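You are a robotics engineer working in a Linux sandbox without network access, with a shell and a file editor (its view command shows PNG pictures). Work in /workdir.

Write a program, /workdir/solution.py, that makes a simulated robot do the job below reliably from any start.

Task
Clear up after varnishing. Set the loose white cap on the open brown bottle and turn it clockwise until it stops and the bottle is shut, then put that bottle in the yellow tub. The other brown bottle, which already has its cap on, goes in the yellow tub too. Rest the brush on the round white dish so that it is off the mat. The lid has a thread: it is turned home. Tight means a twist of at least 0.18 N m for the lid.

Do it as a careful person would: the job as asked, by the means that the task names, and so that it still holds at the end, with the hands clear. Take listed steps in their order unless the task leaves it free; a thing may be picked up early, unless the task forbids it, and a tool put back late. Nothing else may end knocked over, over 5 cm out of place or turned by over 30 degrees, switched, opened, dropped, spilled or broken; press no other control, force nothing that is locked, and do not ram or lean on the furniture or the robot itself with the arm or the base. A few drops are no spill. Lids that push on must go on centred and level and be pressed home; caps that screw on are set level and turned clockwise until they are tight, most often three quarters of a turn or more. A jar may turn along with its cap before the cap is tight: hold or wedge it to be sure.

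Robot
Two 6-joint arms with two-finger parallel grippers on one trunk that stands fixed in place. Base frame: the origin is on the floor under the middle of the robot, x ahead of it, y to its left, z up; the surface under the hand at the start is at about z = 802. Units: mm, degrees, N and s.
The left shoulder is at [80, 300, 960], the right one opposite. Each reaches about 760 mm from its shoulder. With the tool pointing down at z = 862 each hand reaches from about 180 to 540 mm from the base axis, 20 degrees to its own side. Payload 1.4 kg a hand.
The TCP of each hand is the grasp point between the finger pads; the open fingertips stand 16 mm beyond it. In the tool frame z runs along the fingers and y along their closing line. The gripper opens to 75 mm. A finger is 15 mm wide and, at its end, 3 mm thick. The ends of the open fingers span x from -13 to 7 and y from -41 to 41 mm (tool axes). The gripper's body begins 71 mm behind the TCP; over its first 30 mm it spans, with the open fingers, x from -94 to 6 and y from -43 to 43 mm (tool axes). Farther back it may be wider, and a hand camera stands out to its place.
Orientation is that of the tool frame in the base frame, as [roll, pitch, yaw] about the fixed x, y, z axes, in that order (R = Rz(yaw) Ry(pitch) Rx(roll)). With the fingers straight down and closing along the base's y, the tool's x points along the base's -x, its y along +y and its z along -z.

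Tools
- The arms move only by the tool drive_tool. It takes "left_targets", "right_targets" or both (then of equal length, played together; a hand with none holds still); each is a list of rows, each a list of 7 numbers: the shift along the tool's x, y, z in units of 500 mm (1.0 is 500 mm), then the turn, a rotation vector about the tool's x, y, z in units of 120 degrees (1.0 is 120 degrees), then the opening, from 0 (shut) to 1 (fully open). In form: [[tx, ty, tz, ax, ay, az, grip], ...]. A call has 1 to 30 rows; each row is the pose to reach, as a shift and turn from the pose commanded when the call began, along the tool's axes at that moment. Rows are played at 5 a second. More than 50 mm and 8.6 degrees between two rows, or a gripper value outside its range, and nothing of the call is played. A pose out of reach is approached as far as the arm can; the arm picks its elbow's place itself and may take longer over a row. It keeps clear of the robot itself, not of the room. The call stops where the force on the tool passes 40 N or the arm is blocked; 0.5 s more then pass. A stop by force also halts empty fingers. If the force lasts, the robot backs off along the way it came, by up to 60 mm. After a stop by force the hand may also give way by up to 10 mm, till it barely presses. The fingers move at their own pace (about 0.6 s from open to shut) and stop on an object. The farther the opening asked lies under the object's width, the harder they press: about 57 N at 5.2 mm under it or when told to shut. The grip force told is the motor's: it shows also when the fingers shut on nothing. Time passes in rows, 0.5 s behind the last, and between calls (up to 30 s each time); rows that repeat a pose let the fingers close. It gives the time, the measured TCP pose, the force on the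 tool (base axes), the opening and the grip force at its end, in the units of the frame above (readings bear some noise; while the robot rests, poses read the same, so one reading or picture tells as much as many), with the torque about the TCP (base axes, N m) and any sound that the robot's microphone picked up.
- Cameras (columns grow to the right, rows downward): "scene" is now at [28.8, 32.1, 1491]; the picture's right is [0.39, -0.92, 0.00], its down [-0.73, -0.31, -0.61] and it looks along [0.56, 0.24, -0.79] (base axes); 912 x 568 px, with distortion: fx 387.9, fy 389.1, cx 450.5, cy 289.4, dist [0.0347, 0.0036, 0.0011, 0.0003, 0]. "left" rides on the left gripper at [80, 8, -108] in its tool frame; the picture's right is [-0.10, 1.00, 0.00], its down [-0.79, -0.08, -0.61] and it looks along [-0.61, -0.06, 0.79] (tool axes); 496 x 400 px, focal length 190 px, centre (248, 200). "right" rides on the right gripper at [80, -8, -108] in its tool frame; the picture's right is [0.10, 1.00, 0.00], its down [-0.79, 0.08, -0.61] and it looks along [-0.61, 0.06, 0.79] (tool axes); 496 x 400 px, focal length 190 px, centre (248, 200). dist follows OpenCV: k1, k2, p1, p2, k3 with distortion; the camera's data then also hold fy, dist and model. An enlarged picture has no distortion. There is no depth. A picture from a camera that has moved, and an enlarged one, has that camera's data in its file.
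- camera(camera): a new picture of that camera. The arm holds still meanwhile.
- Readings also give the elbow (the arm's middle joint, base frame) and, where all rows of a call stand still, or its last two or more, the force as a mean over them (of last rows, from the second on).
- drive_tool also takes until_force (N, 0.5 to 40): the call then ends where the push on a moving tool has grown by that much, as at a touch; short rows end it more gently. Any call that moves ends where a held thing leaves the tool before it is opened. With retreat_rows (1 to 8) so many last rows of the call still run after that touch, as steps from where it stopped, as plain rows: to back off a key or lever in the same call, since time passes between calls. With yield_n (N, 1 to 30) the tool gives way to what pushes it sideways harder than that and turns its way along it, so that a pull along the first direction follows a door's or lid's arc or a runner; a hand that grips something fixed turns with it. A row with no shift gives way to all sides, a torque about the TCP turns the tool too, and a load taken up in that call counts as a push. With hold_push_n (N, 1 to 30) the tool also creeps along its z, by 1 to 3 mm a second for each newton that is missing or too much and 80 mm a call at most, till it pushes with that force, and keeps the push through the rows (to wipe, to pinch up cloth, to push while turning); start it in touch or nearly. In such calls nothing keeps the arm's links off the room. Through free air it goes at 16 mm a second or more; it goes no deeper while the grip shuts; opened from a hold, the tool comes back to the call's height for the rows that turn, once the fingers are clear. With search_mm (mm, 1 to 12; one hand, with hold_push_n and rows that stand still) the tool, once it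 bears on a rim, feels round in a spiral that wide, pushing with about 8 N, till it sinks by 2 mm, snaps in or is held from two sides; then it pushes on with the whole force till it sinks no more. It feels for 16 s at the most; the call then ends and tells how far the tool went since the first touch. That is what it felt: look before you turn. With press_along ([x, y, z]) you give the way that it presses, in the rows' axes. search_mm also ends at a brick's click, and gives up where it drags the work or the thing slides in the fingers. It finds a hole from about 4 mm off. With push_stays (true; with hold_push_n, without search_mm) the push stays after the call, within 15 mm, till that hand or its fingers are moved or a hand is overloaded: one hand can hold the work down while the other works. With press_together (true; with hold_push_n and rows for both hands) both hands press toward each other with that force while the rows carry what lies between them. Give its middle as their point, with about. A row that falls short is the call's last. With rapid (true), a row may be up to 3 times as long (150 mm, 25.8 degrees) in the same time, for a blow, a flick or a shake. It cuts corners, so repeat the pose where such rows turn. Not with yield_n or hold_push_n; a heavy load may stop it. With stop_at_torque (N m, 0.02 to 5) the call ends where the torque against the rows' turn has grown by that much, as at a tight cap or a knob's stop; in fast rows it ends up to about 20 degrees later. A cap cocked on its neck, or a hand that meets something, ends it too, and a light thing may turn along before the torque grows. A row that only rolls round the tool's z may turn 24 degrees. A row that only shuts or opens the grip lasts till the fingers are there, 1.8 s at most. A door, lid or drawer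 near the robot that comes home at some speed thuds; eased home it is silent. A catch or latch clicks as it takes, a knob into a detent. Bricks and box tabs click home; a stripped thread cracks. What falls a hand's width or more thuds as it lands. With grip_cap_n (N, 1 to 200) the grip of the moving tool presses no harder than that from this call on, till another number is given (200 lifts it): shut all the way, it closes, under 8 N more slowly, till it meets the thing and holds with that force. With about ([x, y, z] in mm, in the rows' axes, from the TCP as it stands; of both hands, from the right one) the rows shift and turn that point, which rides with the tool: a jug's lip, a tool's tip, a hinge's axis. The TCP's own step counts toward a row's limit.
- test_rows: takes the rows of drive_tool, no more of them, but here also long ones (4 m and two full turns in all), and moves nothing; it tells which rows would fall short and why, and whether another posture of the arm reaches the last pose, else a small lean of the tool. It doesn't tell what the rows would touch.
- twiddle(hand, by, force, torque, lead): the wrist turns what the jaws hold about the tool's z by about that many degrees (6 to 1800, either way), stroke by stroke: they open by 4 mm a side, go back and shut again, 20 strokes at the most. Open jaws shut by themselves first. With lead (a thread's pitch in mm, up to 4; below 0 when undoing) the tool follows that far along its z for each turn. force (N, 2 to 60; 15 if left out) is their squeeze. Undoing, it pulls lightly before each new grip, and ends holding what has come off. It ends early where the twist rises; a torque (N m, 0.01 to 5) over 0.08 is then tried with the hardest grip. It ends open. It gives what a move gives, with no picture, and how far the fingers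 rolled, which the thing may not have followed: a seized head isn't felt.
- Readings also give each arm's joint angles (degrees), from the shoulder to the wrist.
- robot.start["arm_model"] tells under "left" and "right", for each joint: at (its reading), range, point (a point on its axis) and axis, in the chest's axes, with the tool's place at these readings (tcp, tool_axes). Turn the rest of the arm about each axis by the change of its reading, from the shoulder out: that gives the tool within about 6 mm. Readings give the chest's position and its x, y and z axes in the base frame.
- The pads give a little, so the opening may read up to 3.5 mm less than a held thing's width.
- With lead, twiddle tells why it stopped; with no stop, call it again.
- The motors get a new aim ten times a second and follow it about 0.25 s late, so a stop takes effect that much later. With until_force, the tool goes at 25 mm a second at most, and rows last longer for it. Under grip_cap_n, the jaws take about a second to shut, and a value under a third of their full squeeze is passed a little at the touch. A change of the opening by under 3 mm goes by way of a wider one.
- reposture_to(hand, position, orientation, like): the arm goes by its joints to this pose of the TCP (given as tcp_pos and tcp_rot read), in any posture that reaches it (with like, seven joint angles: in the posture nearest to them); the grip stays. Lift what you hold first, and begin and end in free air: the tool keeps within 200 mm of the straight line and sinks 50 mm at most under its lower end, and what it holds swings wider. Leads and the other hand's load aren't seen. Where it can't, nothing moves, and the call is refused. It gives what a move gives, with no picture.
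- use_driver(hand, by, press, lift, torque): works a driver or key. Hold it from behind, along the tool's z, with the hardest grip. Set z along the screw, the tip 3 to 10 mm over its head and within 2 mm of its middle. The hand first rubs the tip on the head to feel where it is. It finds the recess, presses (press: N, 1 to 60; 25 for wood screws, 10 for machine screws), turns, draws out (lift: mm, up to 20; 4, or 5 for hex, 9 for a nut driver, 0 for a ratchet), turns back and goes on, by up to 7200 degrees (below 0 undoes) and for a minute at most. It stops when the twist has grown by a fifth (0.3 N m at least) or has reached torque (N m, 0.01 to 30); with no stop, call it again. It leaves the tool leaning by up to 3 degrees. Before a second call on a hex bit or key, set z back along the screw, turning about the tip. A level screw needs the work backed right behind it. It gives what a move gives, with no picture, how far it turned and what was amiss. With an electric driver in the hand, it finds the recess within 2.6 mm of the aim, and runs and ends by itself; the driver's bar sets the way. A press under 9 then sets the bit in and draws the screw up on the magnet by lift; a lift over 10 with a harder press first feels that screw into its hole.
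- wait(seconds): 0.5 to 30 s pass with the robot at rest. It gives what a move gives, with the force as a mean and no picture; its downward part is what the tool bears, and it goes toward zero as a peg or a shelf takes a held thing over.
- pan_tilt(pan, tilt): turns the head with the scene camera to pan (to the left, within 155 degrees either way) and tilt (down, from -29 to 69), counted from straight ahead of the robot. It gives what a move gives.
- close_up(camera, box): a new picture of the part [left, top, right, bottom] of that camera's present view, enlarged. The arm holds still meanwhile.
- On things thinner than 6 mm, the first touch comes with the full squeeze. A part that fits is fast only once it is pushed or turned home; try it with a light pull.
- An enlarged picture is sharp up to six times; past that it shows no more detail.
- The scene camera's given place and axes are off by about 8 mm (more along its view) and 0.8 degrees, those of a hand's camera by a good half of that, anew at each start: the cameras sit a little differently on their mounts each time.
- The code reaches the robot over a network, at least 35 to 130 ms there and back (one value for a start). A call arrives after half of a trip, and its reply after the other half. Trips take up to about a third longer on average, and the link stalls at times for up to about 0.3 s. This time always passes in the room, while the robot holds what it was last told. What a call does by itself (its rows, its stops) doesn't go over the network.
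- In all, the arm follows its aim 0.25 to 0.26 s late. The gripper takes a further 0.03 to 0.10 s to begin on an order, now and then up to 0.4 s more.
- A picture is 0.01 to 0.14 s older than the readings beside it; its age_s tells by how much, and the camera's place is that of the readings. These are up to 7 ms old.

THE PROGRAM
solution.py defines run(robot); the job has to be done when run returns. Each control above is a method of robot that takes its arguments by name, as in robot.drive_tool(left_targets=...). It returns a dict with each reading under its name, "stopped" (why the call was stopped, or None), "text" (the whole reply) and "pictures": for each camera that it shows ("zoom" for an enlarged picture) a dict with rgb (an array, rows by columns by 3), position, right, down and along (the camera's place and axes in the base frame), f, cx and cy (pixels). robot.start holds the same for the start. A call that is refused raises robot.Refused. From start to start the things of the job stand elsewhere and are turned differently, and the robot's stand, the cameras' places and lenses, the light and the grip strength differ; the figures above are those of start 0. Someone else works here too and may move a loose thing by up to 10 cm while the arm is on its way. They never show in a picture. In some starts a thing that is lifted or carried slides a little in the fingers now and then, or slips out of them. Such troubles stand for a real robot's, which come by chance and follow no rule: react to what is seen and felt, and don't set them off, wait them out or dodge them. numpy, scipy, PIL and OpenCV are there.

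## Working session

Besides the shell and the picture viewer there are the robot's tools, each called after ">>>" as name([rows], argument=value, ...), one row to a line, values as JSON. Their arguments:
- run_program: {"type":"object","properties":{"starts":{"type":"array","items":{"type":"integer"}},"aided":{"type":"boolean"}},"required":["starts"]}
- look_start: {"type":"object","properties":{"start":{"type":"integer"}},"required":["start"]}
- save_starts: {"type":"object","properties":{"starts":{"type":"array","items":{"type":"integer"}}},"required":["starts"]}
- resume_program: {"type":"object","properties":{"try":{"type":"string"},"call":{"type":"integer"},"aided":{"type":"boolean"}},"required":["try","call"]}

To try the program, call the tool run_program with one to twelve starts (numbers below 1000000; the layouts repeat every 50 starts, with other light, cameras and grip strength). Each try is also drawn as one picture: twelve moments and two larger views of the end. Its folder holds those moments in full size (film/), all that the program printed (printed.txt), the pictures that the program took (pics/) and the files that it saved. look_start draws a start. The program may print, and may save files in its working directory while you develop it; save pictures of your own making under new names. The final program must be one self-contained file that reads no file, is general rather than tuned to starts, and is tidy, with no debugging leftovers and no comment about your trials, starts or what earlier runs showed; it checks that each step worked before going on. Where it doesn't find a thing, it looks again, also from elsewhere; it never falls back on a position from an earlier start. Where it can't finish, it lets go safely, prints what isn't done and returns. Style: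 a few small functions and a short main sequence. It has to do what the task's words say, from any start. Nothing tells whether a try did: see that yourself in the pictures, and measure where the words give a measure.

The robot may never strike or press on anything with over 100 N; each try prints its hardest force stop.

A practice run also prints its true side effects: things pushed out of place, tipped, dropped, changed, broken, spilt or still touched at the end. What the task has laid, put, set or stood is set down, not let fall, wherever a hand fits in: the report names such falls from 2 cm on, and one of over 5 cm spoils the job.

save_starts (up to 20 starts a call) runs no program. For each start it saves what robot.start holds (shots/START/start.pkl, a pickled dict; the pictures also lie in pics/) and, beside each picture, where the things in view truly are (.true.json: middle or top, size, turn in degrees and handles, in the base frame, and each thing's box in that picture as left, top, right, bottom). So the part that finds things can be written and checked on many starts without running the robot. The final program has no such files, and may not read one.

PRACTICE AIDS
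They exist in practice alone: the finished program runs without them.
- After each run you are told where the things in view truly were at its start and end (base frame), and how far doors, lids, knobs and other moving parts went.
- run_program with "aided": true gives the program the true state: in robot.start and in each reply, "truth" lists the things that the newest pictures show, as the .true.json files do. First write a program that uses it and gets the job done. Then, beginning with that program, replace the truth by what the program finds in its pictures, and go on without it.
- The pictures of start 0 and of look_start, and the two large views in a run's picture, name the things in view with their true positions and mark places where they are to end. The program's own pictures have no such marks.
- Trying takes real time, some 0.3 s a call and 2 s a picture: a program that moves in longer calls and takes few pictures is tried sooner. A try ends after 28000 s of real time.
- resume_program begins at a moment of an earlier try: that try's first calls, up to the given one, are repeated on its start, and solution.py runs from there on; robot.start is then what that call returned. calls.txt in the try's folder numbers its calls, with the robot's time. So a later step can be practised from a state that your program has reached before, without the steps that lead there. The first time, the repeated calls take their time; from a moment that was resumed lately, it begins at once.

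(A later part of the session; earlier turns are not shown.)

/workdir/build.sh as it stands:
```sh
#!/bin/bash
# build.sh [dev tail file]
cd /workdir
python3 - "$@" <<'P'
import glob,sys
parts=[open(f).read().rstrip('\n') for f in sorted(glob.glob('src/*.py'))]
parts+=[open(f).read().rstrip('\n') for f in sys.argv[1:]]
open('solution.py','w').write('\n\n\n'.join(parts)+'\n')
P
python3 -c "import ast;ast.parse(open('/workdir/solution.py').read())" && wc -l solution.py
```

```bash
cd /workdir && cat src/e_planning.py src/g_main.py
```

```text
# ---------------------------------------------------------------- choosing grips and places

BOTTLES = 'capped bottle', 'other bottle'
HOMES = {'cap': 'open bottle', 'brush': 'dish', **dict.fromkeys((*BOTTLES, *FALLEN), 'tub')}
GRIPS = {'cap': [(0, 0.5, 26)], 'capped bottle': [(0, 67, 26)], 'other bottle': [(0, 59, 26)],
         'brush': [(20, 1, 38), (-62, 1, 22)], **dict.fromkeys(FALLEN, [(-14, 8, 40)])}
TILTS = (10, 20, 30, 37, 44, 50, 58, 65, 72)
FINGER_END = (6.5, 0, 16)
EASY_ROOM = np.array([10, 10, 60, 15, 40, 40])
STAND = 205, 1015
NECK, TUB_FLOOR, DISH_RIM = 76, 4, 29
RISE = shift(0, 0, 65)
LEAN = 20
FIRST_TURN = [turn('z', -angle) for angle in range(15, 91, 15)]


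def hand_points(gap):
    """Points on the fingers, the gripper's body and, last, the camera, in the tool frame."""
    fingers = [(x, side * (gap / 2 + thick), 16 - 87 * back) for back in np.linspace(0, 1, 9) for side in (-1, 1)
               for thick in (0, 3 + 17 * back) for x in np.linspace(7, -8 - 86 * back, 2 + int(6 * back))]
    body = itertools.product(np.linspace(-94, 7, 6), np.linspace(-55, 55, 7), [-75])
    camera = itertools.product((20, 45, 70, 95), (-20, 0, 20), (-100, -125))
    return np.array([*fingers, *body, *camera])


HAND_BULK = hand_points(50)


def hold(height, tilt, along=0, heading=0):
    """The frame of a thing in the tool's, if the leaning fingers come down to that height on it."""
    finger_end = shift(along, 0, height) @ turn('z', heading) @ shift(tilt / 8 - 5) @ turn('y', 180 - tilt)
    return shift(*FINGER_END) @ inv(finger_end)


def righting_hold(name):
    """The hold on a fallen bottle's cap from which a quarter turn of the wrist stands it up."""
    return hold(10, -18, BULKS[FALLEN[name]][3] - 48)


def holding(frame, held):
    """The hand's pose at which the held thing has that frame."""
    return tool_pose(frame @ inv(held))


def turned(places):
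    return [(cost, frame @ turn('z', angle)) for cost, frame in places for angle in range(0, 360, 15)]


def tightness(room):
    return (max(22 - room, 0) / 8) ** 2


def strain(arm, tool):
    """How awkward the tool frame is for the arm: near its limits, twisted, or swung out toward the fixtures."""
    joints = arm.joints_for(tool)
    room = np.minimum(joints - JOINT_LOW, JOINT_HIGH - joints)
    elbow, wrist = (link[:3, 3] for link in chain(arm.base, joints)[2:4])
    if room.min() < 4 or (wrist[0] < STAND[0] and wrist[2] < STAND[1]):
        return np.inf
    outward = max(arm.sign * joints[0] + 10, 0)
    bulk = np.vstack([apply(tool, HAND_BULK), np.linspace(elbow, wrist, 5) - (0, 40, 0)])
    rightmost = bulk[bulk[:, 0] > 250, 1].min(initial=0)
    return (np.sum((np.maximum(EASY_ROOM - room, 0) / 25) ** 2) + norm(joints[4:] / 90) ** 2 + (outward / 20) ** 2
            + tightness(rightmost - arm.cell.right_limit))


def clearance(cell, points, but):
    return min([distance(points, name, frame).min() for name, frame in cell.things.items() if name not in but] + [99])


def crowding(cell, tool, gap, but):
    """How near the hand comes to the things, and its camera to the mat (0 if it is well clear)."""
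    points = apply(tool, hand_points(gap))
    room = min(clearance(cell, points, but), points[-24:, 2].min() - TABLE)
    return np.inf if room < 4 else tightness(room)


def best_place(cell, arm, held, places, gap, but, moves=(RISE,)):
    """Of the (cost, frame) places for a held thing, the one where the hand is best off, also after the moves."""
    def tools(frame):
        return [frame @ move @ inv(held) for move in (np.eye(4), *moves)]

    ahead = [(cost, frame) for cost, frame in places if abs(arm.polar(holding(frame, held))[3]) < 115]
    rated = [(cost + max(strain(arm, tool) for tool in tools(frame)), frame) for cost, frame in ahead]
    best = np.inf, None
    for cost, frame in sorted(rated, key=lambda place: place[0]):
        if cost >= best[0]:
            break
        cost += max(crowding(cell, tool, gap, but) for tool in tools(frame))
        best = min(best, (cost, frame), key=lambda place: place[0])
    return best


def nearest_arm(cell, frame):
    return min(cell.arms, key=lambda arm: norm(frame[:2, 3] - arm.base[:2, 3]))


def in_tub(cell, name, frame):
    if HOMES.get(name) != 'tub' or 'tub' not in cell.things:
        return False
    x, y, _ = apply(inv(cell.things['tub']), middle(name, frame))
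    return abs(x) < 55 and abs(y) < 40


def at_home(cell, name):
    """Whether the bottle is known to be in the tub, or the brush to lie across the dish."""
    if name not in cell.things or HOMES[name] not in cell.things:
        return False
    x, y, z = apply(inv(cell.things[HOMES[name]]), middle(name, cell.things[name]))
    return z > DISH_RIM - 4 and np.hypot(x, y) < 75 if name == 'brush' else in_tub(cell, name, cell.things[name])


def tub_places(cell, name):
    """Places on the tub's floor; those to one side, as the arm comes, leave room for the next bottle."""
    tub, places = cell.things['tub'], []
    approach = turn('z', -bearing(tub[:2, 3] - nearest_arm(cell, tub).base[:2, 3]))
    for cost, long, wide in ((0, 32, 15), (1.5, 38, 23)):
        for x, y in itertools.product((-long, -long / 2, 0, long / 2, long), (-wide, wide)):
            frame = tub @ shift(x, y, TUB_FLOOR)
            room = clearance(cell, apply(frame, [0, 0, 30]), (name, 'tub')) - 20
            aside = abs(apply(approach, (frame - tub)[:3, 3])[1])
            if room > 3:
                places.append((cost + (max(15 - room, 0) / 8) ** 2 + (45 - aside) / 20, frame))
    return places


def home_places(cell, name):
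    if name == 'cap':
        return turned([(0, cell.things['open bottle'] @ shift(0, 0, NECK))])
    if name == 'brush':
        return [(0, frame @ shift(-15)) for _, frame in turned([(0, cell.things['dish'] @ shift(0, 0, DISH_RIM))])]
    return turned(tub_places(cell, name))


def free_places(cell, name):
    """Free places on the mat between where things have stood, best where the next grip can take the thing on."""
    def off_reach(spot):
        return abs(norm(spot - base) - (400 if name in FALLEN else 490)) / 50

    def righting(frame):
        return min(max(best_place(cell, arm, righting_hold(name), [(0, frame @ turn('z', error))], 50, [name])[0]
                       for error in (-10, 10)) for arm in cell.arms)

    base = nearest_arm(cell, cell.things[HOMES[name]]).base[:2, 3]
    spots = {tuple(np.round((a + (b - a) * part) / 30) * 30)
             for a, b in itertools.combinations(cell.ground, 2) for part in np.linspace(0, 1, 7)}
    long, wide, radius, _ = BULKS[name]
    places = []
    for cost, frame in turned([(off_reach(spot), standing(*spot)) for spot in sorted(spots, key=off_reach)]):
        room = clearance(cell, apply(frame, np.linspace((-long, 0, 5), (long, 0, 5), 5)), [name]) - wide - radius
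        if room > 20 and len(places) < 400:
            places.append((cost + max(70 - room, 0) / 20 + (righting(frame) if name in FALLEN else 0), frame))
    return places


def goal_finder(cell, name, home):
    """A function that gives a grip's best (cost, frame) for the thing: at its home, or else on the mat."""
    moves, but = [RISE], [name]
    if not home:
        places = free_places(cell, name)
    elif name in FALLEN:
        places = [(cost, frame @ inv(LYING)) for cost, frame in free_places(cell, FALLEN[name])]
        moves = [LYING @ RISE @ inv(LYING)]
    else:
        places, but = home_places(cell, name), [name, HOMES[name]]
        moves += [turn('y', -LEAN), *FIRST_TURN[1::2]] * (name == 'cap')
    return lambda arm, held, width: best_place(cell, arm, held, places, width + 15, but, moves)


def grips(name, home):
    """The (held, width) ways to grip the thing."""
    if name in FALLEN and home:
        return [(righting_hold(name), 26)]
    return [(hold(height, tilt, along, heading), width) for along, height, width in GRIPS[name]
            for tilt in TILTS for heading in ((0, 180) if name in HEADINGS else (0,))]


def plan_grip(cell, name, arms, starts):
    """The best (arm, held, width, start frame) to take the thing home by, or else to move it on.

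    After setbacks the costs are blurred, so that a grip that fails isn't chosen again and again.
    """
    blur = np.random.default_rng(cell.setbacks)
    for home in (True, False):
        best_goal, plans = goal_finder(cell, name, home), []
        for arm, (held, width) in itertools.product(arms, grips(name, home)):
            cost, start = best_place(cell, arm, held, starts, width + 24, [name])
            cost += blur.uniform(0, 0.6 * cell.setbacks)
            if cost < np.inf:
                plans.append((cost + best_goal(arm, held, width)[0], arm, held, width, start))
        best = min(plans, key=lambda plan: plan[0], default=[np.inf])
        if best[0] < (12 if home else np.inf):
            return best[1:]
    raise Trouble(f'no hand can get at the {name}')
# ---------------------------------------------------------------- the job

def left_to_do(cell):
    things = [name for name in (*BOTTLES, 'brush') if not (at_home(cell, name) or at_home(cell, 'fallen ' + name))]
    return ['cap'] * (not cell.tight) + things


def see_to(cell, name):
    """Do the step of the job that brings this thing home."""
    thing = 'capped bottle' if name == 'cap' else name
    if 'fallen ' + thing in cell.things:
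        stand_up(cell, 'fallen ' + thing)
    if name == 'cap':
        shut_bottle(cell)
    put_away(cell, thing)


def free_hand(cell, arm):
    """Set down what this hand alone holds, open it and draw it back."""
    level = arm.pose()[4] > 78
    if arm.load and not all(arm.load for arm in cell.arms):
        if level:
            arm.load = 'fallen ' + arm.load[0], arm.load[1] @ inv(LYING)
        set_aside(cell, arm)
    arm.load = None
    arm.grip(min(arm.read('finger_gap') + 30, 75))
    if arm.pose()[4] > 78:
        arm.go(tool_pose(arm.frame() @ shift(0, 0, -55)), step=25)
    park(arm)


def let_go(cell):
    """Free both hands, the one that holds the bottle's body first."""
    for arm in sorted(cell.arms, key=lambda arm: -arm.pose()[4]):
        for _ in range(3):
            for hand in cell.arms:
                hand.load = hand.load if hand.read('finger_gap') > 8 else None
            try:
                free_hand(cell, arm)
                break
            except Trouble as trouble:
                print('Trouble:', trouble)


def run(robot):
    robot = dev.Log(robot)  # DEV
    cell, tries = Cell(robot), collections.Counter()
    robot.cell = cell  # DEV
    for attempt in range(20):
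        try:
            if not cell.ground:
                get_ready(cell)
            take_stock(cell)
            save_state(cell, f'stock{attempt}')  # DEV
            name = next((name for name in left_to_do(cell) if tries[name] < 5), None)
            if name is None:
                break
            cell.setbacks, tries[name] = tries[name], tries[name] + 1
            see_to(cell, name)
        except Trouble as trouble:
            print('Trouble:', trouble)
            print('   at call', robot.n, cell.now['text'])  # DEV
            let_go(cell)
    for name in left_to_do(cell):
        print(f'Not done: the {name} belongs at the {HOMES[name]}.')
```

```bash
cd /workdir && cat src/f_skills.py
```

```text
# ---------------------------------------------------------------- carrying things

CRUISE, NEAR, TUB_REACH = TABLE + 98, 12, 728


def up(pose, height):
    return pose + np.array([0, 0, height, 0, 0])


def aloft(arm, pose):
    """The pose, at the height where the hand and its load pass over everything on the mat."""
    points = hand_points(0) if arm.load is None else np.vstack([hand_points(0), skin(*arm.load)])
    return up(pose, CRUISE - apply(tool_frame(pose), points)[:, 2].min())


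def rise(arm):
    pose = arm.pose()
    if pose[2] < aloft(arm, pose)[2] - 8:
        arm.go(aloft(arm, pose), step=25)


def travel(arm, pose):
    rise(arm)
    glide(arm, aloft(arm, pose))


def glance(cell, name, arm):
    """The thing's frame as the hand's camera shows it about where it was, or else as the head's does, or None."""
    found = find(cell, arm.look(), name)
    if not found or apart(name, found[2], cell.things[name]) > 3 * NEAR:
        found = find(cell, cell.head.look(), name)
    if found: print(f'   {found[1].eye.name} sees {name} at', found[2][:3, 3], 'was', cell.things[name][:3, 3])  # DEV
    return found and found[2]


def sight(cell, name, arm):
    """The thing's frame; if the arm hides it, the arm goes out of the way for a look."""
    seen = glance(cell, name, arm)
    if seen is None:
        pose = arm.pose()
        park(arm)
        seen = glance(cell, name, arm)
        if seen is None:
            raise Trouble(f'the {name} is not to be seen')
        travel(arm, pose)
    return seen


def placed_as(frame, start):
    """The start frame, brought to where the round thing's frame is."""
    return shift(*(frame - start)[:3, 3]) @ start


def follow(cell, name, seen, frame):
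    """Note where the thing was seen; return the frame that goes with it anew, or None if it is far from where it was."""
    before = cell.things[name]
    note(cell, name, seen)
    if apart(name, seen, before) < NEAR:
        return (seen if name in HEADINGS else placed_as(seen, before)) @ inv(before) @ frame
    return None


def approach(cell, arm, name, frame, held, hover):
    """Come down to hover mm over the frame, which goes with the thing; return it anew, or None if that was moved."""
    for checked in (False, True):
        travel(arm, holding(frame, held))
        frame = follow(cell, name, sight(cell, name, arm), frame)
        if frame is None:
            return None
        arm.go(up(holding(frame, held), hover), step=25)
        for eye in () if checked else (arm, cell.head):
            found = find(cell, eye.look(), name)
            if found: print(f'   low: {eye.name} sees {name} at', found[2][:3, 3], 'was', cell.things[name][:3, 3])  # DEV
            if found and apart(name, found[2], cell.things[name]) < NEAR:
                return follow(cell, name, found[2], frame) if eye is arm and name != 'brush' else frame
    return frame


def close_on(cell, arm, name, frame, width):
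    """Shut the fingers on the thing, which has that frame, and note how it sits in the hand."""
    held = inv(arm.frame()) @ frame
    gap = arm.grip(0)
    if not width - 6 < gap < width + 3:
        raise Trouble(f'the fingers missed the {name}')
    held[1, 3] = 0
    arm.load = name, held
    cell.things.pop(name, None)


def pick(cell, name):
    for needed in (name, HOMES[name]):
        if needed not in cell.things:
            raise Trouble(f'the {needed} is not to be found')
    for _ in range(4):
        starts = [(0, cell.things[name])]
        arm, held, width, start = plan_grip(cell, name, cell.arms, starts if name in HEADINGS else turned(starts))
        clear_way(cell, arm)
        arm.grip(width + 24)
        start = approach(cell, arm, name, start, held, 22)
        if start is not None:
            arm.settle(holding(start, held))
            arm.relax()
            show(arm, 'at ' + name)  # DEV
            close_on(cell, arm, name, start, width)
            rise(arm)
            show(arm, 'lifted')  # DEV
            return arm
    raise Trouble(f'the {name} does not stay put')


def bring(cell, arm):
    """Carry the load over its home; return the frame to give it there, or None if that is out of reach."""
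    name, held = arm.load
    for _ in range(4):
        cost, goal = goal_finder(cell, name, True)(arm, held, arm.read('finger_gap'))
        if cost > 15:
            return None
        goal = approach(cell, arm, HOMES[name], goal, held, 62 if HOMES[name] == 'tub' else 16)
        if goal is not None:
            return goal
    raise Trouble(f'the {HOMES[name]} does not stay put')


def set_down(cell, arm, goal):
    name, held = arm.load
    arm.go(up(holding(goal, held), 14), step=20)
    arm.settle(up(holding(goal, held), 3))
    arm.dip(4, 1)
    show(arm, 'set')  # DEV
    cell.things[name] = shift(0, 0, (goal - arm.frame() @ held)[2, 3]) @ arm.frame() @ held
    arm.load = None
    arm.grip(arm.read('finger_gap') + 15)
    rise(arm)


def set_aside(cell, arm):
    name, held = arm.load
    _, goal = goal_finder(cell, name, False)(arm, held, arm.read('finger_gap'))
    if goal is None:
        raise Trouble(f'there is no free place for the {name}')
    travel(arm, holding(goal, held))
    set_down(cell, arm, goal)


def stand_up(cell, name):
    """Stand a fallen bottle up by its cap; if need be, first lay it where a hand can do that."""
    for _ in range(3):
        arm = pick(cell, name)
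        if arm.pose()[4] < 0:
            arm.load = FALLEN[name], arm.load[1] @ LYING
            return set_aside(cell, arm)
        set_aside(cell, arm)
    raise Trouble(f'the {name} cannot be stood up')


def fetch(cell, name):
    """Get the thing into a hand over its home, by way of the mat if need be; return the arm and the goal."""
    for _ in range(3):
        arm = next((arm for arm in cell.arms if arm.load), None) or pick(cell, name)
        goal = bring(cell, arm)
        if goal is not None:
            return arm, goal
        set_aside(cell, arm)
    raise Trouble(f'the {name} cannot be brought to the {HOMES[name]}')


def draw_tub_in(cell, arm, goal):
    """Where the tub stands too far off for both bottles, draw it in a little with the first; return whether it did."""
    tub = cell.things['tub']
    pull = min(norm((tub - nearest_arm(cell, tub).base)[:2, 3]) - TUB_REACH, 30)
    if pull < 5 or cell.tub_drawn or any(at_home(cell, name) for name in BOTTLES):
        return False
    back = (arm.base - tub)[:2, 3] / norm((arm.base - tub)[:2, 3])
    gap = next(way for way in range(99) if distance(apply(shift(*back * way) @ goal, [0, 0, 30]), 'tub', tub) < 19)
    cell.tub_drawn = True
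    for way, step in ((0, 20), (gap + pull, 8), (gap + pull - 8, 8)):
        arm.go(up(holding(shift(*back * way) @ goal, arm.load[1]), 14), step=step)
    print('   pull', pull, 'gap', gap)  # DEV
    cell.things['tub'] = shift(*back * pull) @ tub
    return True


def put_away(cell, name):
    arm, goal = fetch(cell, name)
    if name in BOTTLES and draw_tub_in(cell, arm, goal):
        arm, goal = fetch(cell, name)
    set_down(cell, arm, goal)


# ---------------------------------------------------------------- shutting the bottle

CAP_FOOT = 69
FIRM, TIGHT, STROKE = 0.3, 0.55, 110
BODY_HOLD, TURNING_HOLD, BACK = hold(17, 85), hold(CAP_FOOT + 1.5, 0), shift(-55)
BESIDE = ((0, 0), (0, 0), (2.5, 0), (-2.5, 0), (0, 1.5), (0, -1.5))


def close_look(arm, *things):
    return arm.zoom(arm.look(), np.vstack([skin(name, frame) for name, frame in things]), 1.3)


def check_load(arm, close, shape):
    """Measure how the load now sits in the fingers, since it may have slid; return whether it was seen."""
    name, held = arm.load
    seen = spot(close, shape, arm.frame() @ held, 8, 3, lean=4, least=0.35)
    print('   load', name, None if seen is None else (as_change(inv(arm.frame() @ held) @ seen), quality(close, shape, seen)))  # DEV
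    if seen is not None:
        arm.load = name, inv(arm.frame()) @ seen
    return seen is not None


def aim_cap(cell, arm):
    """Measure, in one enlarged picture, how the cap sits in the fingers and where the bottle stands."""
    bottle = cell.things['open bottle']
    close = close_look(arm, ('open bottle', bottle), ('cap', arm.frame() @ arm.load[1]))
    seen = check_load(arm, close, 'held cap')
    slid = min(norm(as_change(inv(held) @ arm.load[1]) / (8, 8, 4, 7, 7, 99)) for held, _ in grips('cap', True))
    print(f'   slid {slid:.2f}')  # DEV
    if not seen or slid > 1:
        raise Trouble('the cap sits badly in the fingers')
    bottle = spot(close, 'open bottle', bottle, 6, 3)
    if bottle is None:
        raise Trouble('the open bottle is not under the cap')
    print('   aim: bottle', (bottle - cell.things['open bottle'])[:3, 3])  # DEV
    cell.things['open bottle'] = bottle


def hook_cap(arm, rim):
    """Dip the cap's near edge beside the neck, slide it up to the neck, and tip the cap level over it."""
    def pose(lean, along, depth):
        return holding(rim @ shift(along - 11, 0, -depth) @ turn('y', -lean) @ shift(11), arm.load[1])

    arm.go(pose(LEAN, -5, -8), step=20)
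    arm.settle(pose(LEAN, -5, 2.5), 1.2)
    arm.go(pose(LEAN, 3.5, 2.5), step=4)
    arm.go(pose(LEAN / 2, 3.5, 3.5), pose(0, 3, 4.5), step=10)
    arm.go(pose(0, 0.5, 7), step=4, push=1)


def seat_cap(cell, arm, goal):
    """Set the cap on the neck till it has sunk level over it; return the cap's frame."""
    for offset in BESIDE:
        arm.go(up(holding(goal, arm.load[1]), 12), step=15)
        aim_cap(cell, arm)
        goal = placed_as(cell.things['open bottle'] @ shift(0, 0, NECK), goal)
        hook_cap(arm, goal @ shift(*offset))
        cap = arm.frame() @ arm.load[1]
        print('   hook', offset, (inv(goal) @ cap)[:3, 3])  # DEV
        if cap[2, 3] < goal[2, 3] - 2.6:
            return placed_as(cap, goal)
    raise Trouble('the cap does not go over the neck')


def start_thread(cell, arm, cap):
    """Give the seated cap its first turn, and see that the bottle then comes up with it."""
    held, bottle = arm.load[1], cell.things.pop('open bottle')
    arm.load = 'capped bottle', held @ shift(0, 0, -CAP_FOOT - 1)
    arm.go(holding(cap, held), step=10, push=6)
    show(arm, 'pressed')  # DEV
    arm.go(*[holding(cap @ move, held) for move in FIRST_TURN], step=25, push=6)
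    show(arm, 'turned')  # DEV
    arm.relax()
    bottle[:2, 3] = (arm.frame() @ held)[:2, 3]
    arm.go(up(arm.pose(), 35), step=15)
    if spot(close_look(arm, ('open bottle', bottle)), 'open bottle', bottle, 6, 3, least=0.65) is not None:
        cell.things['open bottle'], arm.load = bottle, ('cap', held)
        raise Trouble('the cap has not caught the thread')
    show(arm, 'hanging')  # DEV


def meeting_place(cell, arm, helper):
    """The bottle's frames, as each of the two hands faces it, where they can both hold it in the air."""
    options = []
    for radius, swing in itertools.product((300, 330), (15, 20, 25, 30)):
        pose = inward(arm, (radius, swing, TABLE + 88, 0, 0))
        frame = shift(*pose[:3]) @ turn('z', pose[3])
        cost, side = best_place(cell, helper, BODY_HOLD, turned([(0, frame)]), 75, [], [BACK])
        cost += max(strain(arm, frame @ turn('z', 40 * arm.sign + part * STROKE) @ inv(TURNING_HOLD)) for part in (-0.6, 0.5))
        options.append((cost + max(400 - pose[0], 0) / 100, frame, side))
    cost, frame, side = min(options, key=lambda option: option[0])
    if cost == np.inf:
        raise Trouble('there is no room for both hands')
    return frame, side


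def hold_body(cell, arm, helper, frame, side):
    """Bring the hanging bottle to that frame, and grip its body with the helper."""
    travel(arm, holding(frame, arm.load[1]))
    helper.grip(75)
    travel(helper, holding(side @ BACK, BODY_HOLD))
    helper.go(holding(side @ BACK, BODY_HOLD), step=25)
    check_load(arm, close_look(arm, ('capped bottle', arm.frame() @ arm.load[1])), 'capped bottle')
    arm.settle(holding(frame, arm.load[1]))
    side = placed_as(arm.frame() @ arm.load[1], side)
    helper.go(holding(side @ shift(-12), BODY_HOLD), step=20)
    helper.settle(holding(side, BODY_HOLD))
    show(helper, 'helper')  # DEV
    close_on(cell, helper, 'capped bottle', side, 40)


def take_cap(cell, arm, helper, heading, held):
    """Let go of the cap and grip it anew, while the helper holds the bottle."""
    arm.load = None
    arm.grip(44)
    arm.go(up(arm.pose(), 18), step=20)
    bottle = placed_as(helper.frame() @ helper.load[1], turn('z', heading))
    arm.go(up(holding(bottle, held), 18), step=40)
    seen = spot(close_look(arm, ('capped bottle', bottle)), 'capped bottle', bottle, 10, 4, lean=2, least=0.4)
    print('   take', None if seen is None else as_change(inv(bottle) @ seen))  # DEV
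    if seen is not None:
        bottle = placed_as(seen @ shift(0, 0, CAP_FOOT), bottle) @ shift(0, 0, -CAP_FOOT)
        helper.load = 'capped bottle', inv(helper.frame()) @ placed_as(bottle, helper.frame() @ helper.load[1])
    arm.settle(holding(bottle, held), 1.0)
    close_on(cell, arm, 'capped bottle', bottle, 26)


def twist(arm):
    """Turn the cap clockwise through one stroke, in smaller steps as it resists; return whether it got tight."""
    held = arm.load[1]
    bottle, angle, torques, tight = arm.frame() @ held, 0, [0.0] * 4, False
    while not tight and angle < STROKE + 12 * (torques[-1] > FIRM):
        angle += np.clip((FIRM + 0.08 - torques[-1]) * 60, 4, 16)
        arm.go(holding(shift(0, 0, -angle / 120) @ bottle @ turn('z', -angle), held), step=60)
        torques.append(abs(arm.read('wrist_torque')[2]))
        print(f'{angle:.0f}:{torques[-1]:.2f}', end=' ')  # DEV
        tight = min(torques[-4:]) > FIRM or (torques[-1] > TIGHT and torques[-2] > FIRM)
    arm.relax()
    return tight


def hand_back(cell, arm, helper, frame):
    """Give the bottle to the hand that is to carry it on, and draw the helper away."""
    if arm.load is None or arm.pose()[4] < 5:
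        take_cap(cell, arm, helper, bearing(frame[:, 0]), plan_grip(cell, 'capped bottle', [arm], [(0, frame)])[1])
    helper.load = None
    helper.grip(75)
    helper.go(tool_pose(helper.frame() @ shift(0, 0, -55)), step=25)
    park(helper)


def tighten(cell, arm):
    """Hold the bottle with the other hand and turn the cap till it is tight."""
    helper = cell.arms[1 - cell.arms.index(arm)]
    frame, side = meeting_place(cell, arm, helper)
    hold_body(cell, arm, helper, frame, side)
    save_state(cell, 'both')  # DEV
    for _ in range(8):
        try:
            if not cell.tight:
                take_cap(cell, arm, helper, bearing(frame[:, 0]) + 40 * arm.sign + STROKE / 2, TURNING_HOLD)
                cell.tight = twist(arm)
            if cell.tight:
                return hand_back(cell, arm, helper, frame)
        except Trouble as trouble:
            print('Trouble:', trouble)
            print('   at call', cell.robot.n, cell.now['text'])  # DEV
            if helper.read('finger_gap') < 30:
                raise
    hand_back(cell, arm, helper, frame)
    raise Trouble('the cap does not get tight')


def shut_bottle(cell):
    if 'capped bottle' in cell.things:
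        arm = pick(cell, 'capped bottle')
    else:
        arm, goal = fetch(cell, 'cap')
        save_state(cell, 'over')  # DEV
        start_thread(cell, arm, seat_cap(cell, arm, goal))
    save_state(cell, 'hanging')  # DEV
    tighten(cell, arm)
```

>>> resume_program(try="021_start11", call=169, aided=true)

```text
start 11: the program ran to its end; ended at 579 s after 188 calls; force stops 0; side effects: none; picture: runs/023_start11/film.png
truly, at the start (base frame, mm): varnish bottle middle [449.0, -213.0, 839.0], turned 173.0 degrees; yellow parts tub middle [714.0, -24.0, 829.0], turned -81.0 degrees; varnish bottle middle [510.0, 22.0, 835.0], turned -90.0 degrees; glue brush middle [470.0, 239.0, 808.0], turned 9.0 degrees; glue dish middle [621.0, 292.0, 816.0], turned 159.0 degrees; lid middle [630.0, -218.0, 807.0], turned -90.0 degrees; long spacer block middle [670.0, -386.0, 825.0], turned -90.0 degrees; lid middle [510.0, 22.0, 867.0], turned -90.0 degrees
truly, at the end (base frame, mm): varnish bottle middle [697.0, -60.0, 843.0], turned -127.0 degrees; yellow parts tub middle [714.0, -24.0, 829.0], turned -81.0 degrees; varnish bottle middle [689.0, 10.0, 839.0], turned 83.0 degrees; glue brush middle [608.0, 290.0, 835.0], turned 15.0 degrees; glue dish middle [621.0, 292.0, 816.0], turned 159.0 degrees
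```

View /workdir/runs/023_start11/film.png

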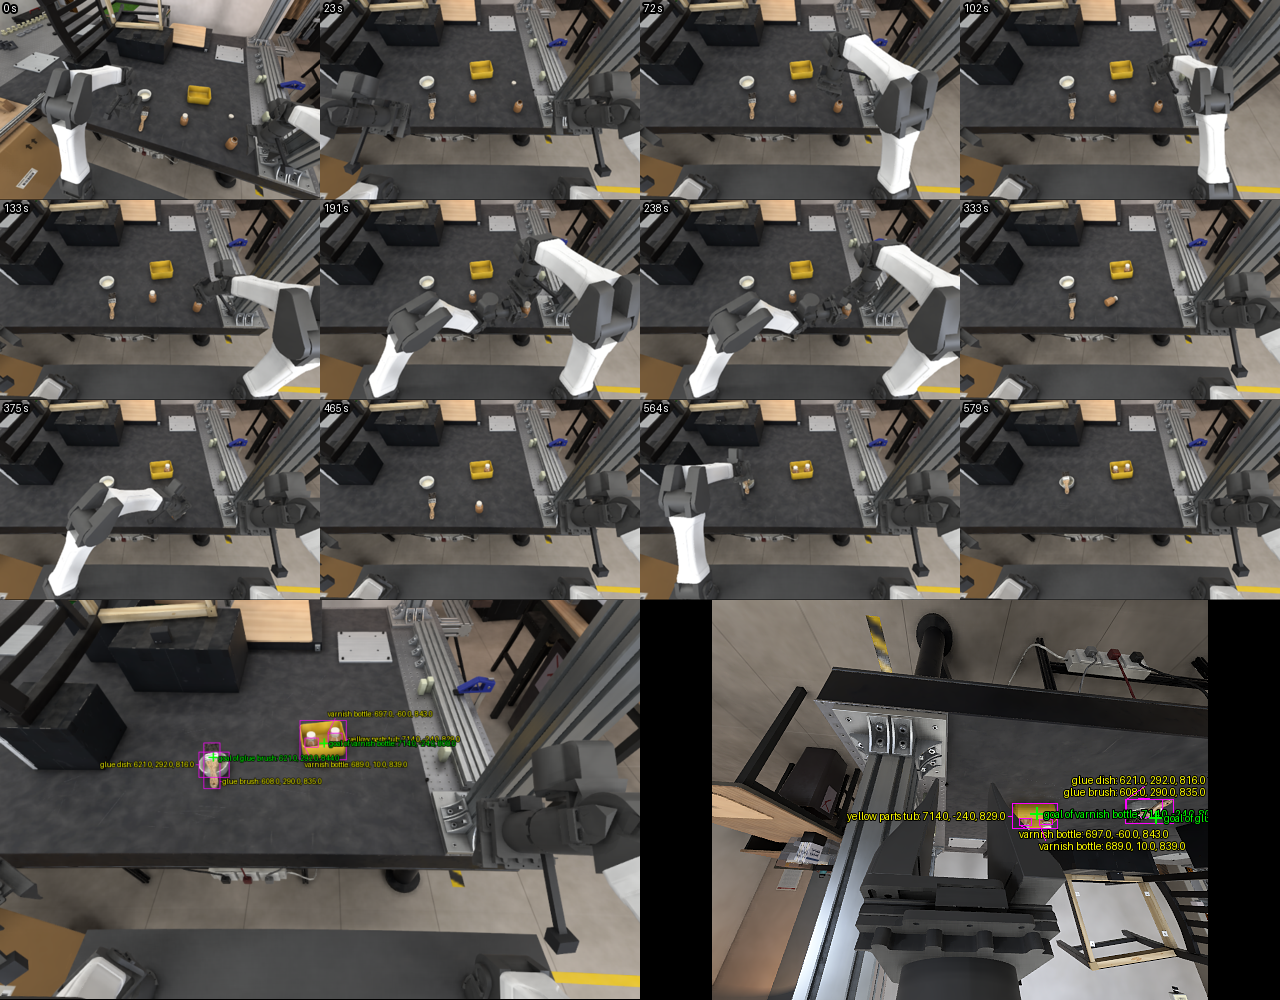

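```bash
cd /workdir && cat runs/023_start11/dbg.txt | cut -c1-220; cat runs/023_start11/printed.txt | tail -20
```

```text
      left other bottle credit 0.2 score 0.71 z 0.1 [514.02  19.76]
      left other bottle credit 0 score 0.51 z 0.3 [514.55  19.15]
   left sees other bottle at [513.59  20.52 801.46] was [513.52  20.07 800.94]
      left other bottle credit 0.2 score 0.76 z 1.7 [517.69  14.85]
   low: left sees other bottle at [515.2   17.64 801.66] was [513.59  20.52 801.46]
   settled 1 [-0.32  0.07  0.41 -0.03  0.11]
at other bottle t314.1 pose [508.38  23.62 873.43 -45.13  65.01] lag [ 0.03  0.    0.02 -0.13 -0.05 -0.06] F [ 1.6 -1.2 -0.2] M [-0.01  0.02  0.03] gap 49.8  
lifted     t317.9 pose [506.63  24.59 965.08 -45.19  64.28] lag [ 0.01 -0.9  -0.78  0.14 -0.02 -0.08] F [-0.1  0.8 -2.8] M [-0.03 -0.04  0.  ] gap 24.2  
      scene tub credit 0.2 score 0.95 z -0.9 [716.88 -26.6 ]
   stock tub moved 0.1 [716.89 -26.14 801.3 ]
      scene dish credit 0.2 score 1.15 z -6.6 [624.49 289.36]
   stock dish moved 0.0 [624.31 289.27 801.  ]
      scene other bottle credit 0 score 0.11 z -3.0 [492.34  44.06]
      scene fallen other bottle credit 0 score 0.65 z -18.6 [497.15  23.67]
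   stock fallen other bottle moved 0.0 [497.25  24.09 800.99]
      scene brush credit 0.2 score 0.97 z 5.0 [473.25 236.22]
   stock brush moved 0.8 [473.8  235.83 800.96]
      scene capped bottle credit 0.2 score 0.94 z -8.8 [698.36 -62.82]
   stock capped bottle moved 0.0 [698.98 -62.67 805.3 ]
   unseen []
STATE stock0 after call 25
      left fallen other bottle credit 0 score 0.12 z 0.9 [514.19   0.68]
      scene fallen other bottle credit 0.2 score 0.85 z -21.1 [496.89  23.69]
   scene sees fallen other bottle at [496.7   23.83 800.97] was [497.25  24.09 800.99]
      scene fallen other bottle credit 0 score 0.18 z -16.3 [496.95  24.22]
      scene fallen other bottle credit 0.2 score 0.86 z -19.1 [496.76  24.  ]
   scene sees fallen other bottle at [496.74  23.76 800.96] was [496.7   23.83 800.97]
   settled 0 [-0.1   0.45  0.93  0.21 -0.04]
at fallen other bottle t361.9 pose [485.94  39.02 826.67 -54.85  36.96] lag [ 0.05 -0.07  0.15 -0.09 -0.03 -0.04] F [-0.7  1.1  0.1] M [-0.02 -0.05 -0.01] gap 64.4  
lifted     t366.1 pose [485.06  40.36 919.52 -54.89  36.35] lag [ 0.01 -1.11 -0.58  0.23  0.06 -0.16] F [-0.5  0.6 -2.4] M [-0.02 -0.07 -0.04] gap 38.1  
   settled 4 [1.15 0.55 0.33 0.2  0.07]
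set        t379.5 pose [ 411.45 -102.81  827.75  -59.65   36.74] lag [-0.01  1.17  0.32  0.5  -0.05  0.03] F [-1.6  2.1  2.8] M [0.04 0.01 0.  ] gap 38.1  
      right fallen other bottle credit 0.2 score 0.99 z 0.9 [ 422.76 -120.5 ]
   right sees fallen other bottle at [ 422.28 -120.83  794.69] was [ 420.82 -118.87  801.  ]
      right fallen other bottle credit 0.2 score 0.90 z -2.1 [ 422.89 -121.25]
   low: right sees fallen other bottle at [ 423.25 -121.51  790.64] was [ 422.28 -120.83  794.69]
   settled 11 [-0.95  0.81  4.55 -0.04 -0.87]
at fallen other bottle t420.6 pose [ 436.62 -145.35  818.79  -59.18  -19.09] lag [ 0.1   0.13 -0.11 -0.01  0.   -0.  ] F [1.8 0.6 0.7] M [ 0.01  0.02 -0.04] gap 50.3  
lifted     t424.6 pose [ 436.36 -145.31  925.18  -59.21  -19.52] lag [ 0.16 -1.   -0.31  0.16  0.17  0.09] F [ 0.4 -0.2 -1.5] M [ 0.01 -0.06  0.03] gap 24.3  
   settled 11 [-0.33  1.86  2.97  0.33  0.55]
set        t452.1 pose [447.83  -5.86 873.99  75.91  71.88] lag [0.07 1.25 0.34 1.05 0.71 0.06] F [-0.9 -1.2  4.2] M [-0.04  0.03 -0.04] gap 24.3  
      left other bottle credit 0.2 score 0.92 z 1.2 [447.17 -17.06]
   left sees other bottle at [446.78 -11.93 803.11] was [450.36   2.92 801.  ]
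      left other bottle credit 0.2 score 0.76 z 0.0 [444.92 -14.42]
   left sees other bottle at [445.06 -14.01 802.89] was [446.78 -11.93 803.11]
      left other bottle credit 0.2 score 0.87 z -1.2 [445.4  -20.89]
   low: left sees other bottle at [445.98 -22.76 801.3 ] was [445.06 -14.01 802.89]
   settled 0 [-1.27  0.33 -0.43 -0.16 -0.15]
at other bottle t484.7 pose [442.75 -14.4  873.16 -74.36  64.5 ] lag [-0.09  0.03  0.01  0.15  0.07  0.03] F [ 0.3 -0.3  0. ] M [-0.04 -0.01 -0.02] gap 49.6  
lifted     t488.7 pose [441.84 -13.23 966.33 -74.37  64.08] lag [-0.04 -0.89 -0.72  0.15  0.09 -0.08] F [-2.   0.2 -3.1] M [-0.02 -0.05  0.  ] gap 24.4  
      left tub credit 0.2 score 0.47 z 0.1 [717.46 -22.81]
      scene tub credit 0.2 score 0.87 z -1.5 [716.83 -26.66]
   scene sees tub at [716.67 -26.18 801.3 ] was [716.89 -26.14 801.3 ]
      left tub credit 0.2 score 0.74 z -0.2 [716.25 -25.94]
      left tub credit 0 score 0.50 z -0.0 [716.45 -26.14]
   low: left sees tub at [716.53 -26.03 800.99] was [716.67 -26.18 801.3 ]
   settled 7 [-0.87  0.6  -1.73  0.08 -0.35]
set        t508.1 pose [686.58   8.24 874.96 -21.1   64.5 ] lag [ 0.01  1.4  -0.2   1.61 -0.04 -0.07] F [-4.6  2.2  2.5] M [ 0.03  0.   -0.05] gap 24.4  
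      scene tub credit 0.2 score 0.95 z -1.1 [717.17 -26.56]
   stock tub moved 0.8 [717.18 -26.19 800.98]
      scene dish credit 0.2 score 1.16 z -6.6 [624.52 289.33]
   stock dish moved 0.0 [624.29 289.29 801.  ]
      scene other bottle credit 0.2 score 0.87 z -4.2 [690.96   8.27]
   stock other bottle moved 5.8 [691.15   8.54 804.98]
      scene brush credit 0.2 score 0.96 z 5.1 [472.94 236.52]
   stock brush moved 1.8 [473.75 237.37 800.95]
      scene capped bottle credit 0.2 score 0.94 z -8.9 [698.77 -62.87]
   stock capped bottle moved 0.1 [699.35 -62.71 804.98]
   unseen []
STATE stock1 after call 148
      scene brush credit 0.2 score 1.01 z 4.1 [473.02 235.89]
   scene sees brush at [473.8  236.18 800.94] was [473.75 237.37 800.95]
      left brush credit 0.2 score 0.85 z -0.3 [473.62 237.65]
   low: left sees brush at [473.82 237.45 799.62] was [473.8  236.18 800.94]
   settled 2 [-1.07  0.16  0.14  0.05 -0.04]
at brush   t543.7 pose [486.64 238.86 818.2    8.7   43.96] lag [-0.06  0.03 -0.02  0.   -0.04 -0.05] F [ 1.7 -0.4 -1. ] M [-0.02 -0.04  0.01] gap 62.4  
lifted     t548.0 pose [484.76 239.72 913.39   8.67  43.31] lag [ 0.05 -0.74 -0.37 -0.27 -0.08 -0.19] F [ 5.2 -1.4 -0.9] M [ 0.    0.07 -0.06] gap 36.9  
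      left dish credit 0.2 score 0.84 z -1.5 [625.54 294.45]
   left sees dish at [626.76 294.79 798.49] was [624.29 289.29 801.  ]
      left dish credit 0.2 score 0.60 z -0.8 [625.69 293.94]
   low: left sees dish at [626.52 294.08 798.55] was [626.76 294.79 798.49]
   settled 5 [-0.55 -0.22 -2.16 -0.09 -0.11]
set        t563.0 pose [623.83 293.56 844.57  14.96  43.75] lag [-0.03  1.37  0.19  0.78  0.08 -0.  ] F [-3.2  0.   2.9] M [ 0.01  0.01 -0.02] gap 36.9  
      scene tub credit 0.2 score 0.97 z -0.7 [717.27 -26.48]
   stock tub moved 0.1 [717.24 -26.19 800.98]
      scene dish credit 0.2 score 0.74 z -3.5 [626.7  290.57]
      scene dish credit 0 score 0.00 z -0.0 [ 214.22 -310.98]
   stock dish moved 3.6 [626.61 290.47 798.55]
      scene other bottle credit 0.2 score 0.87 z -4.3 [690.94   8.26]
   stock other bottle moved 0.1 [691.16   8.54 804.98]
      scene brush credit 0.2 score 0.99 z 5.0 [613.5  289.28]
   stock brush moved 2.6 [612.38 289.23 827.56]
      scene capped bottle credit 0.2 score 0.94 z -8.9 [698.74 -62.82]
   stock capped bottle moved 0.0 [699.35 -62.7  804.98]
   unseen []
STATE stock2 after call 188
```

```bash
cd /workdir && ./build.sh exp/head.py
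```

```text
1551 solution.py
```

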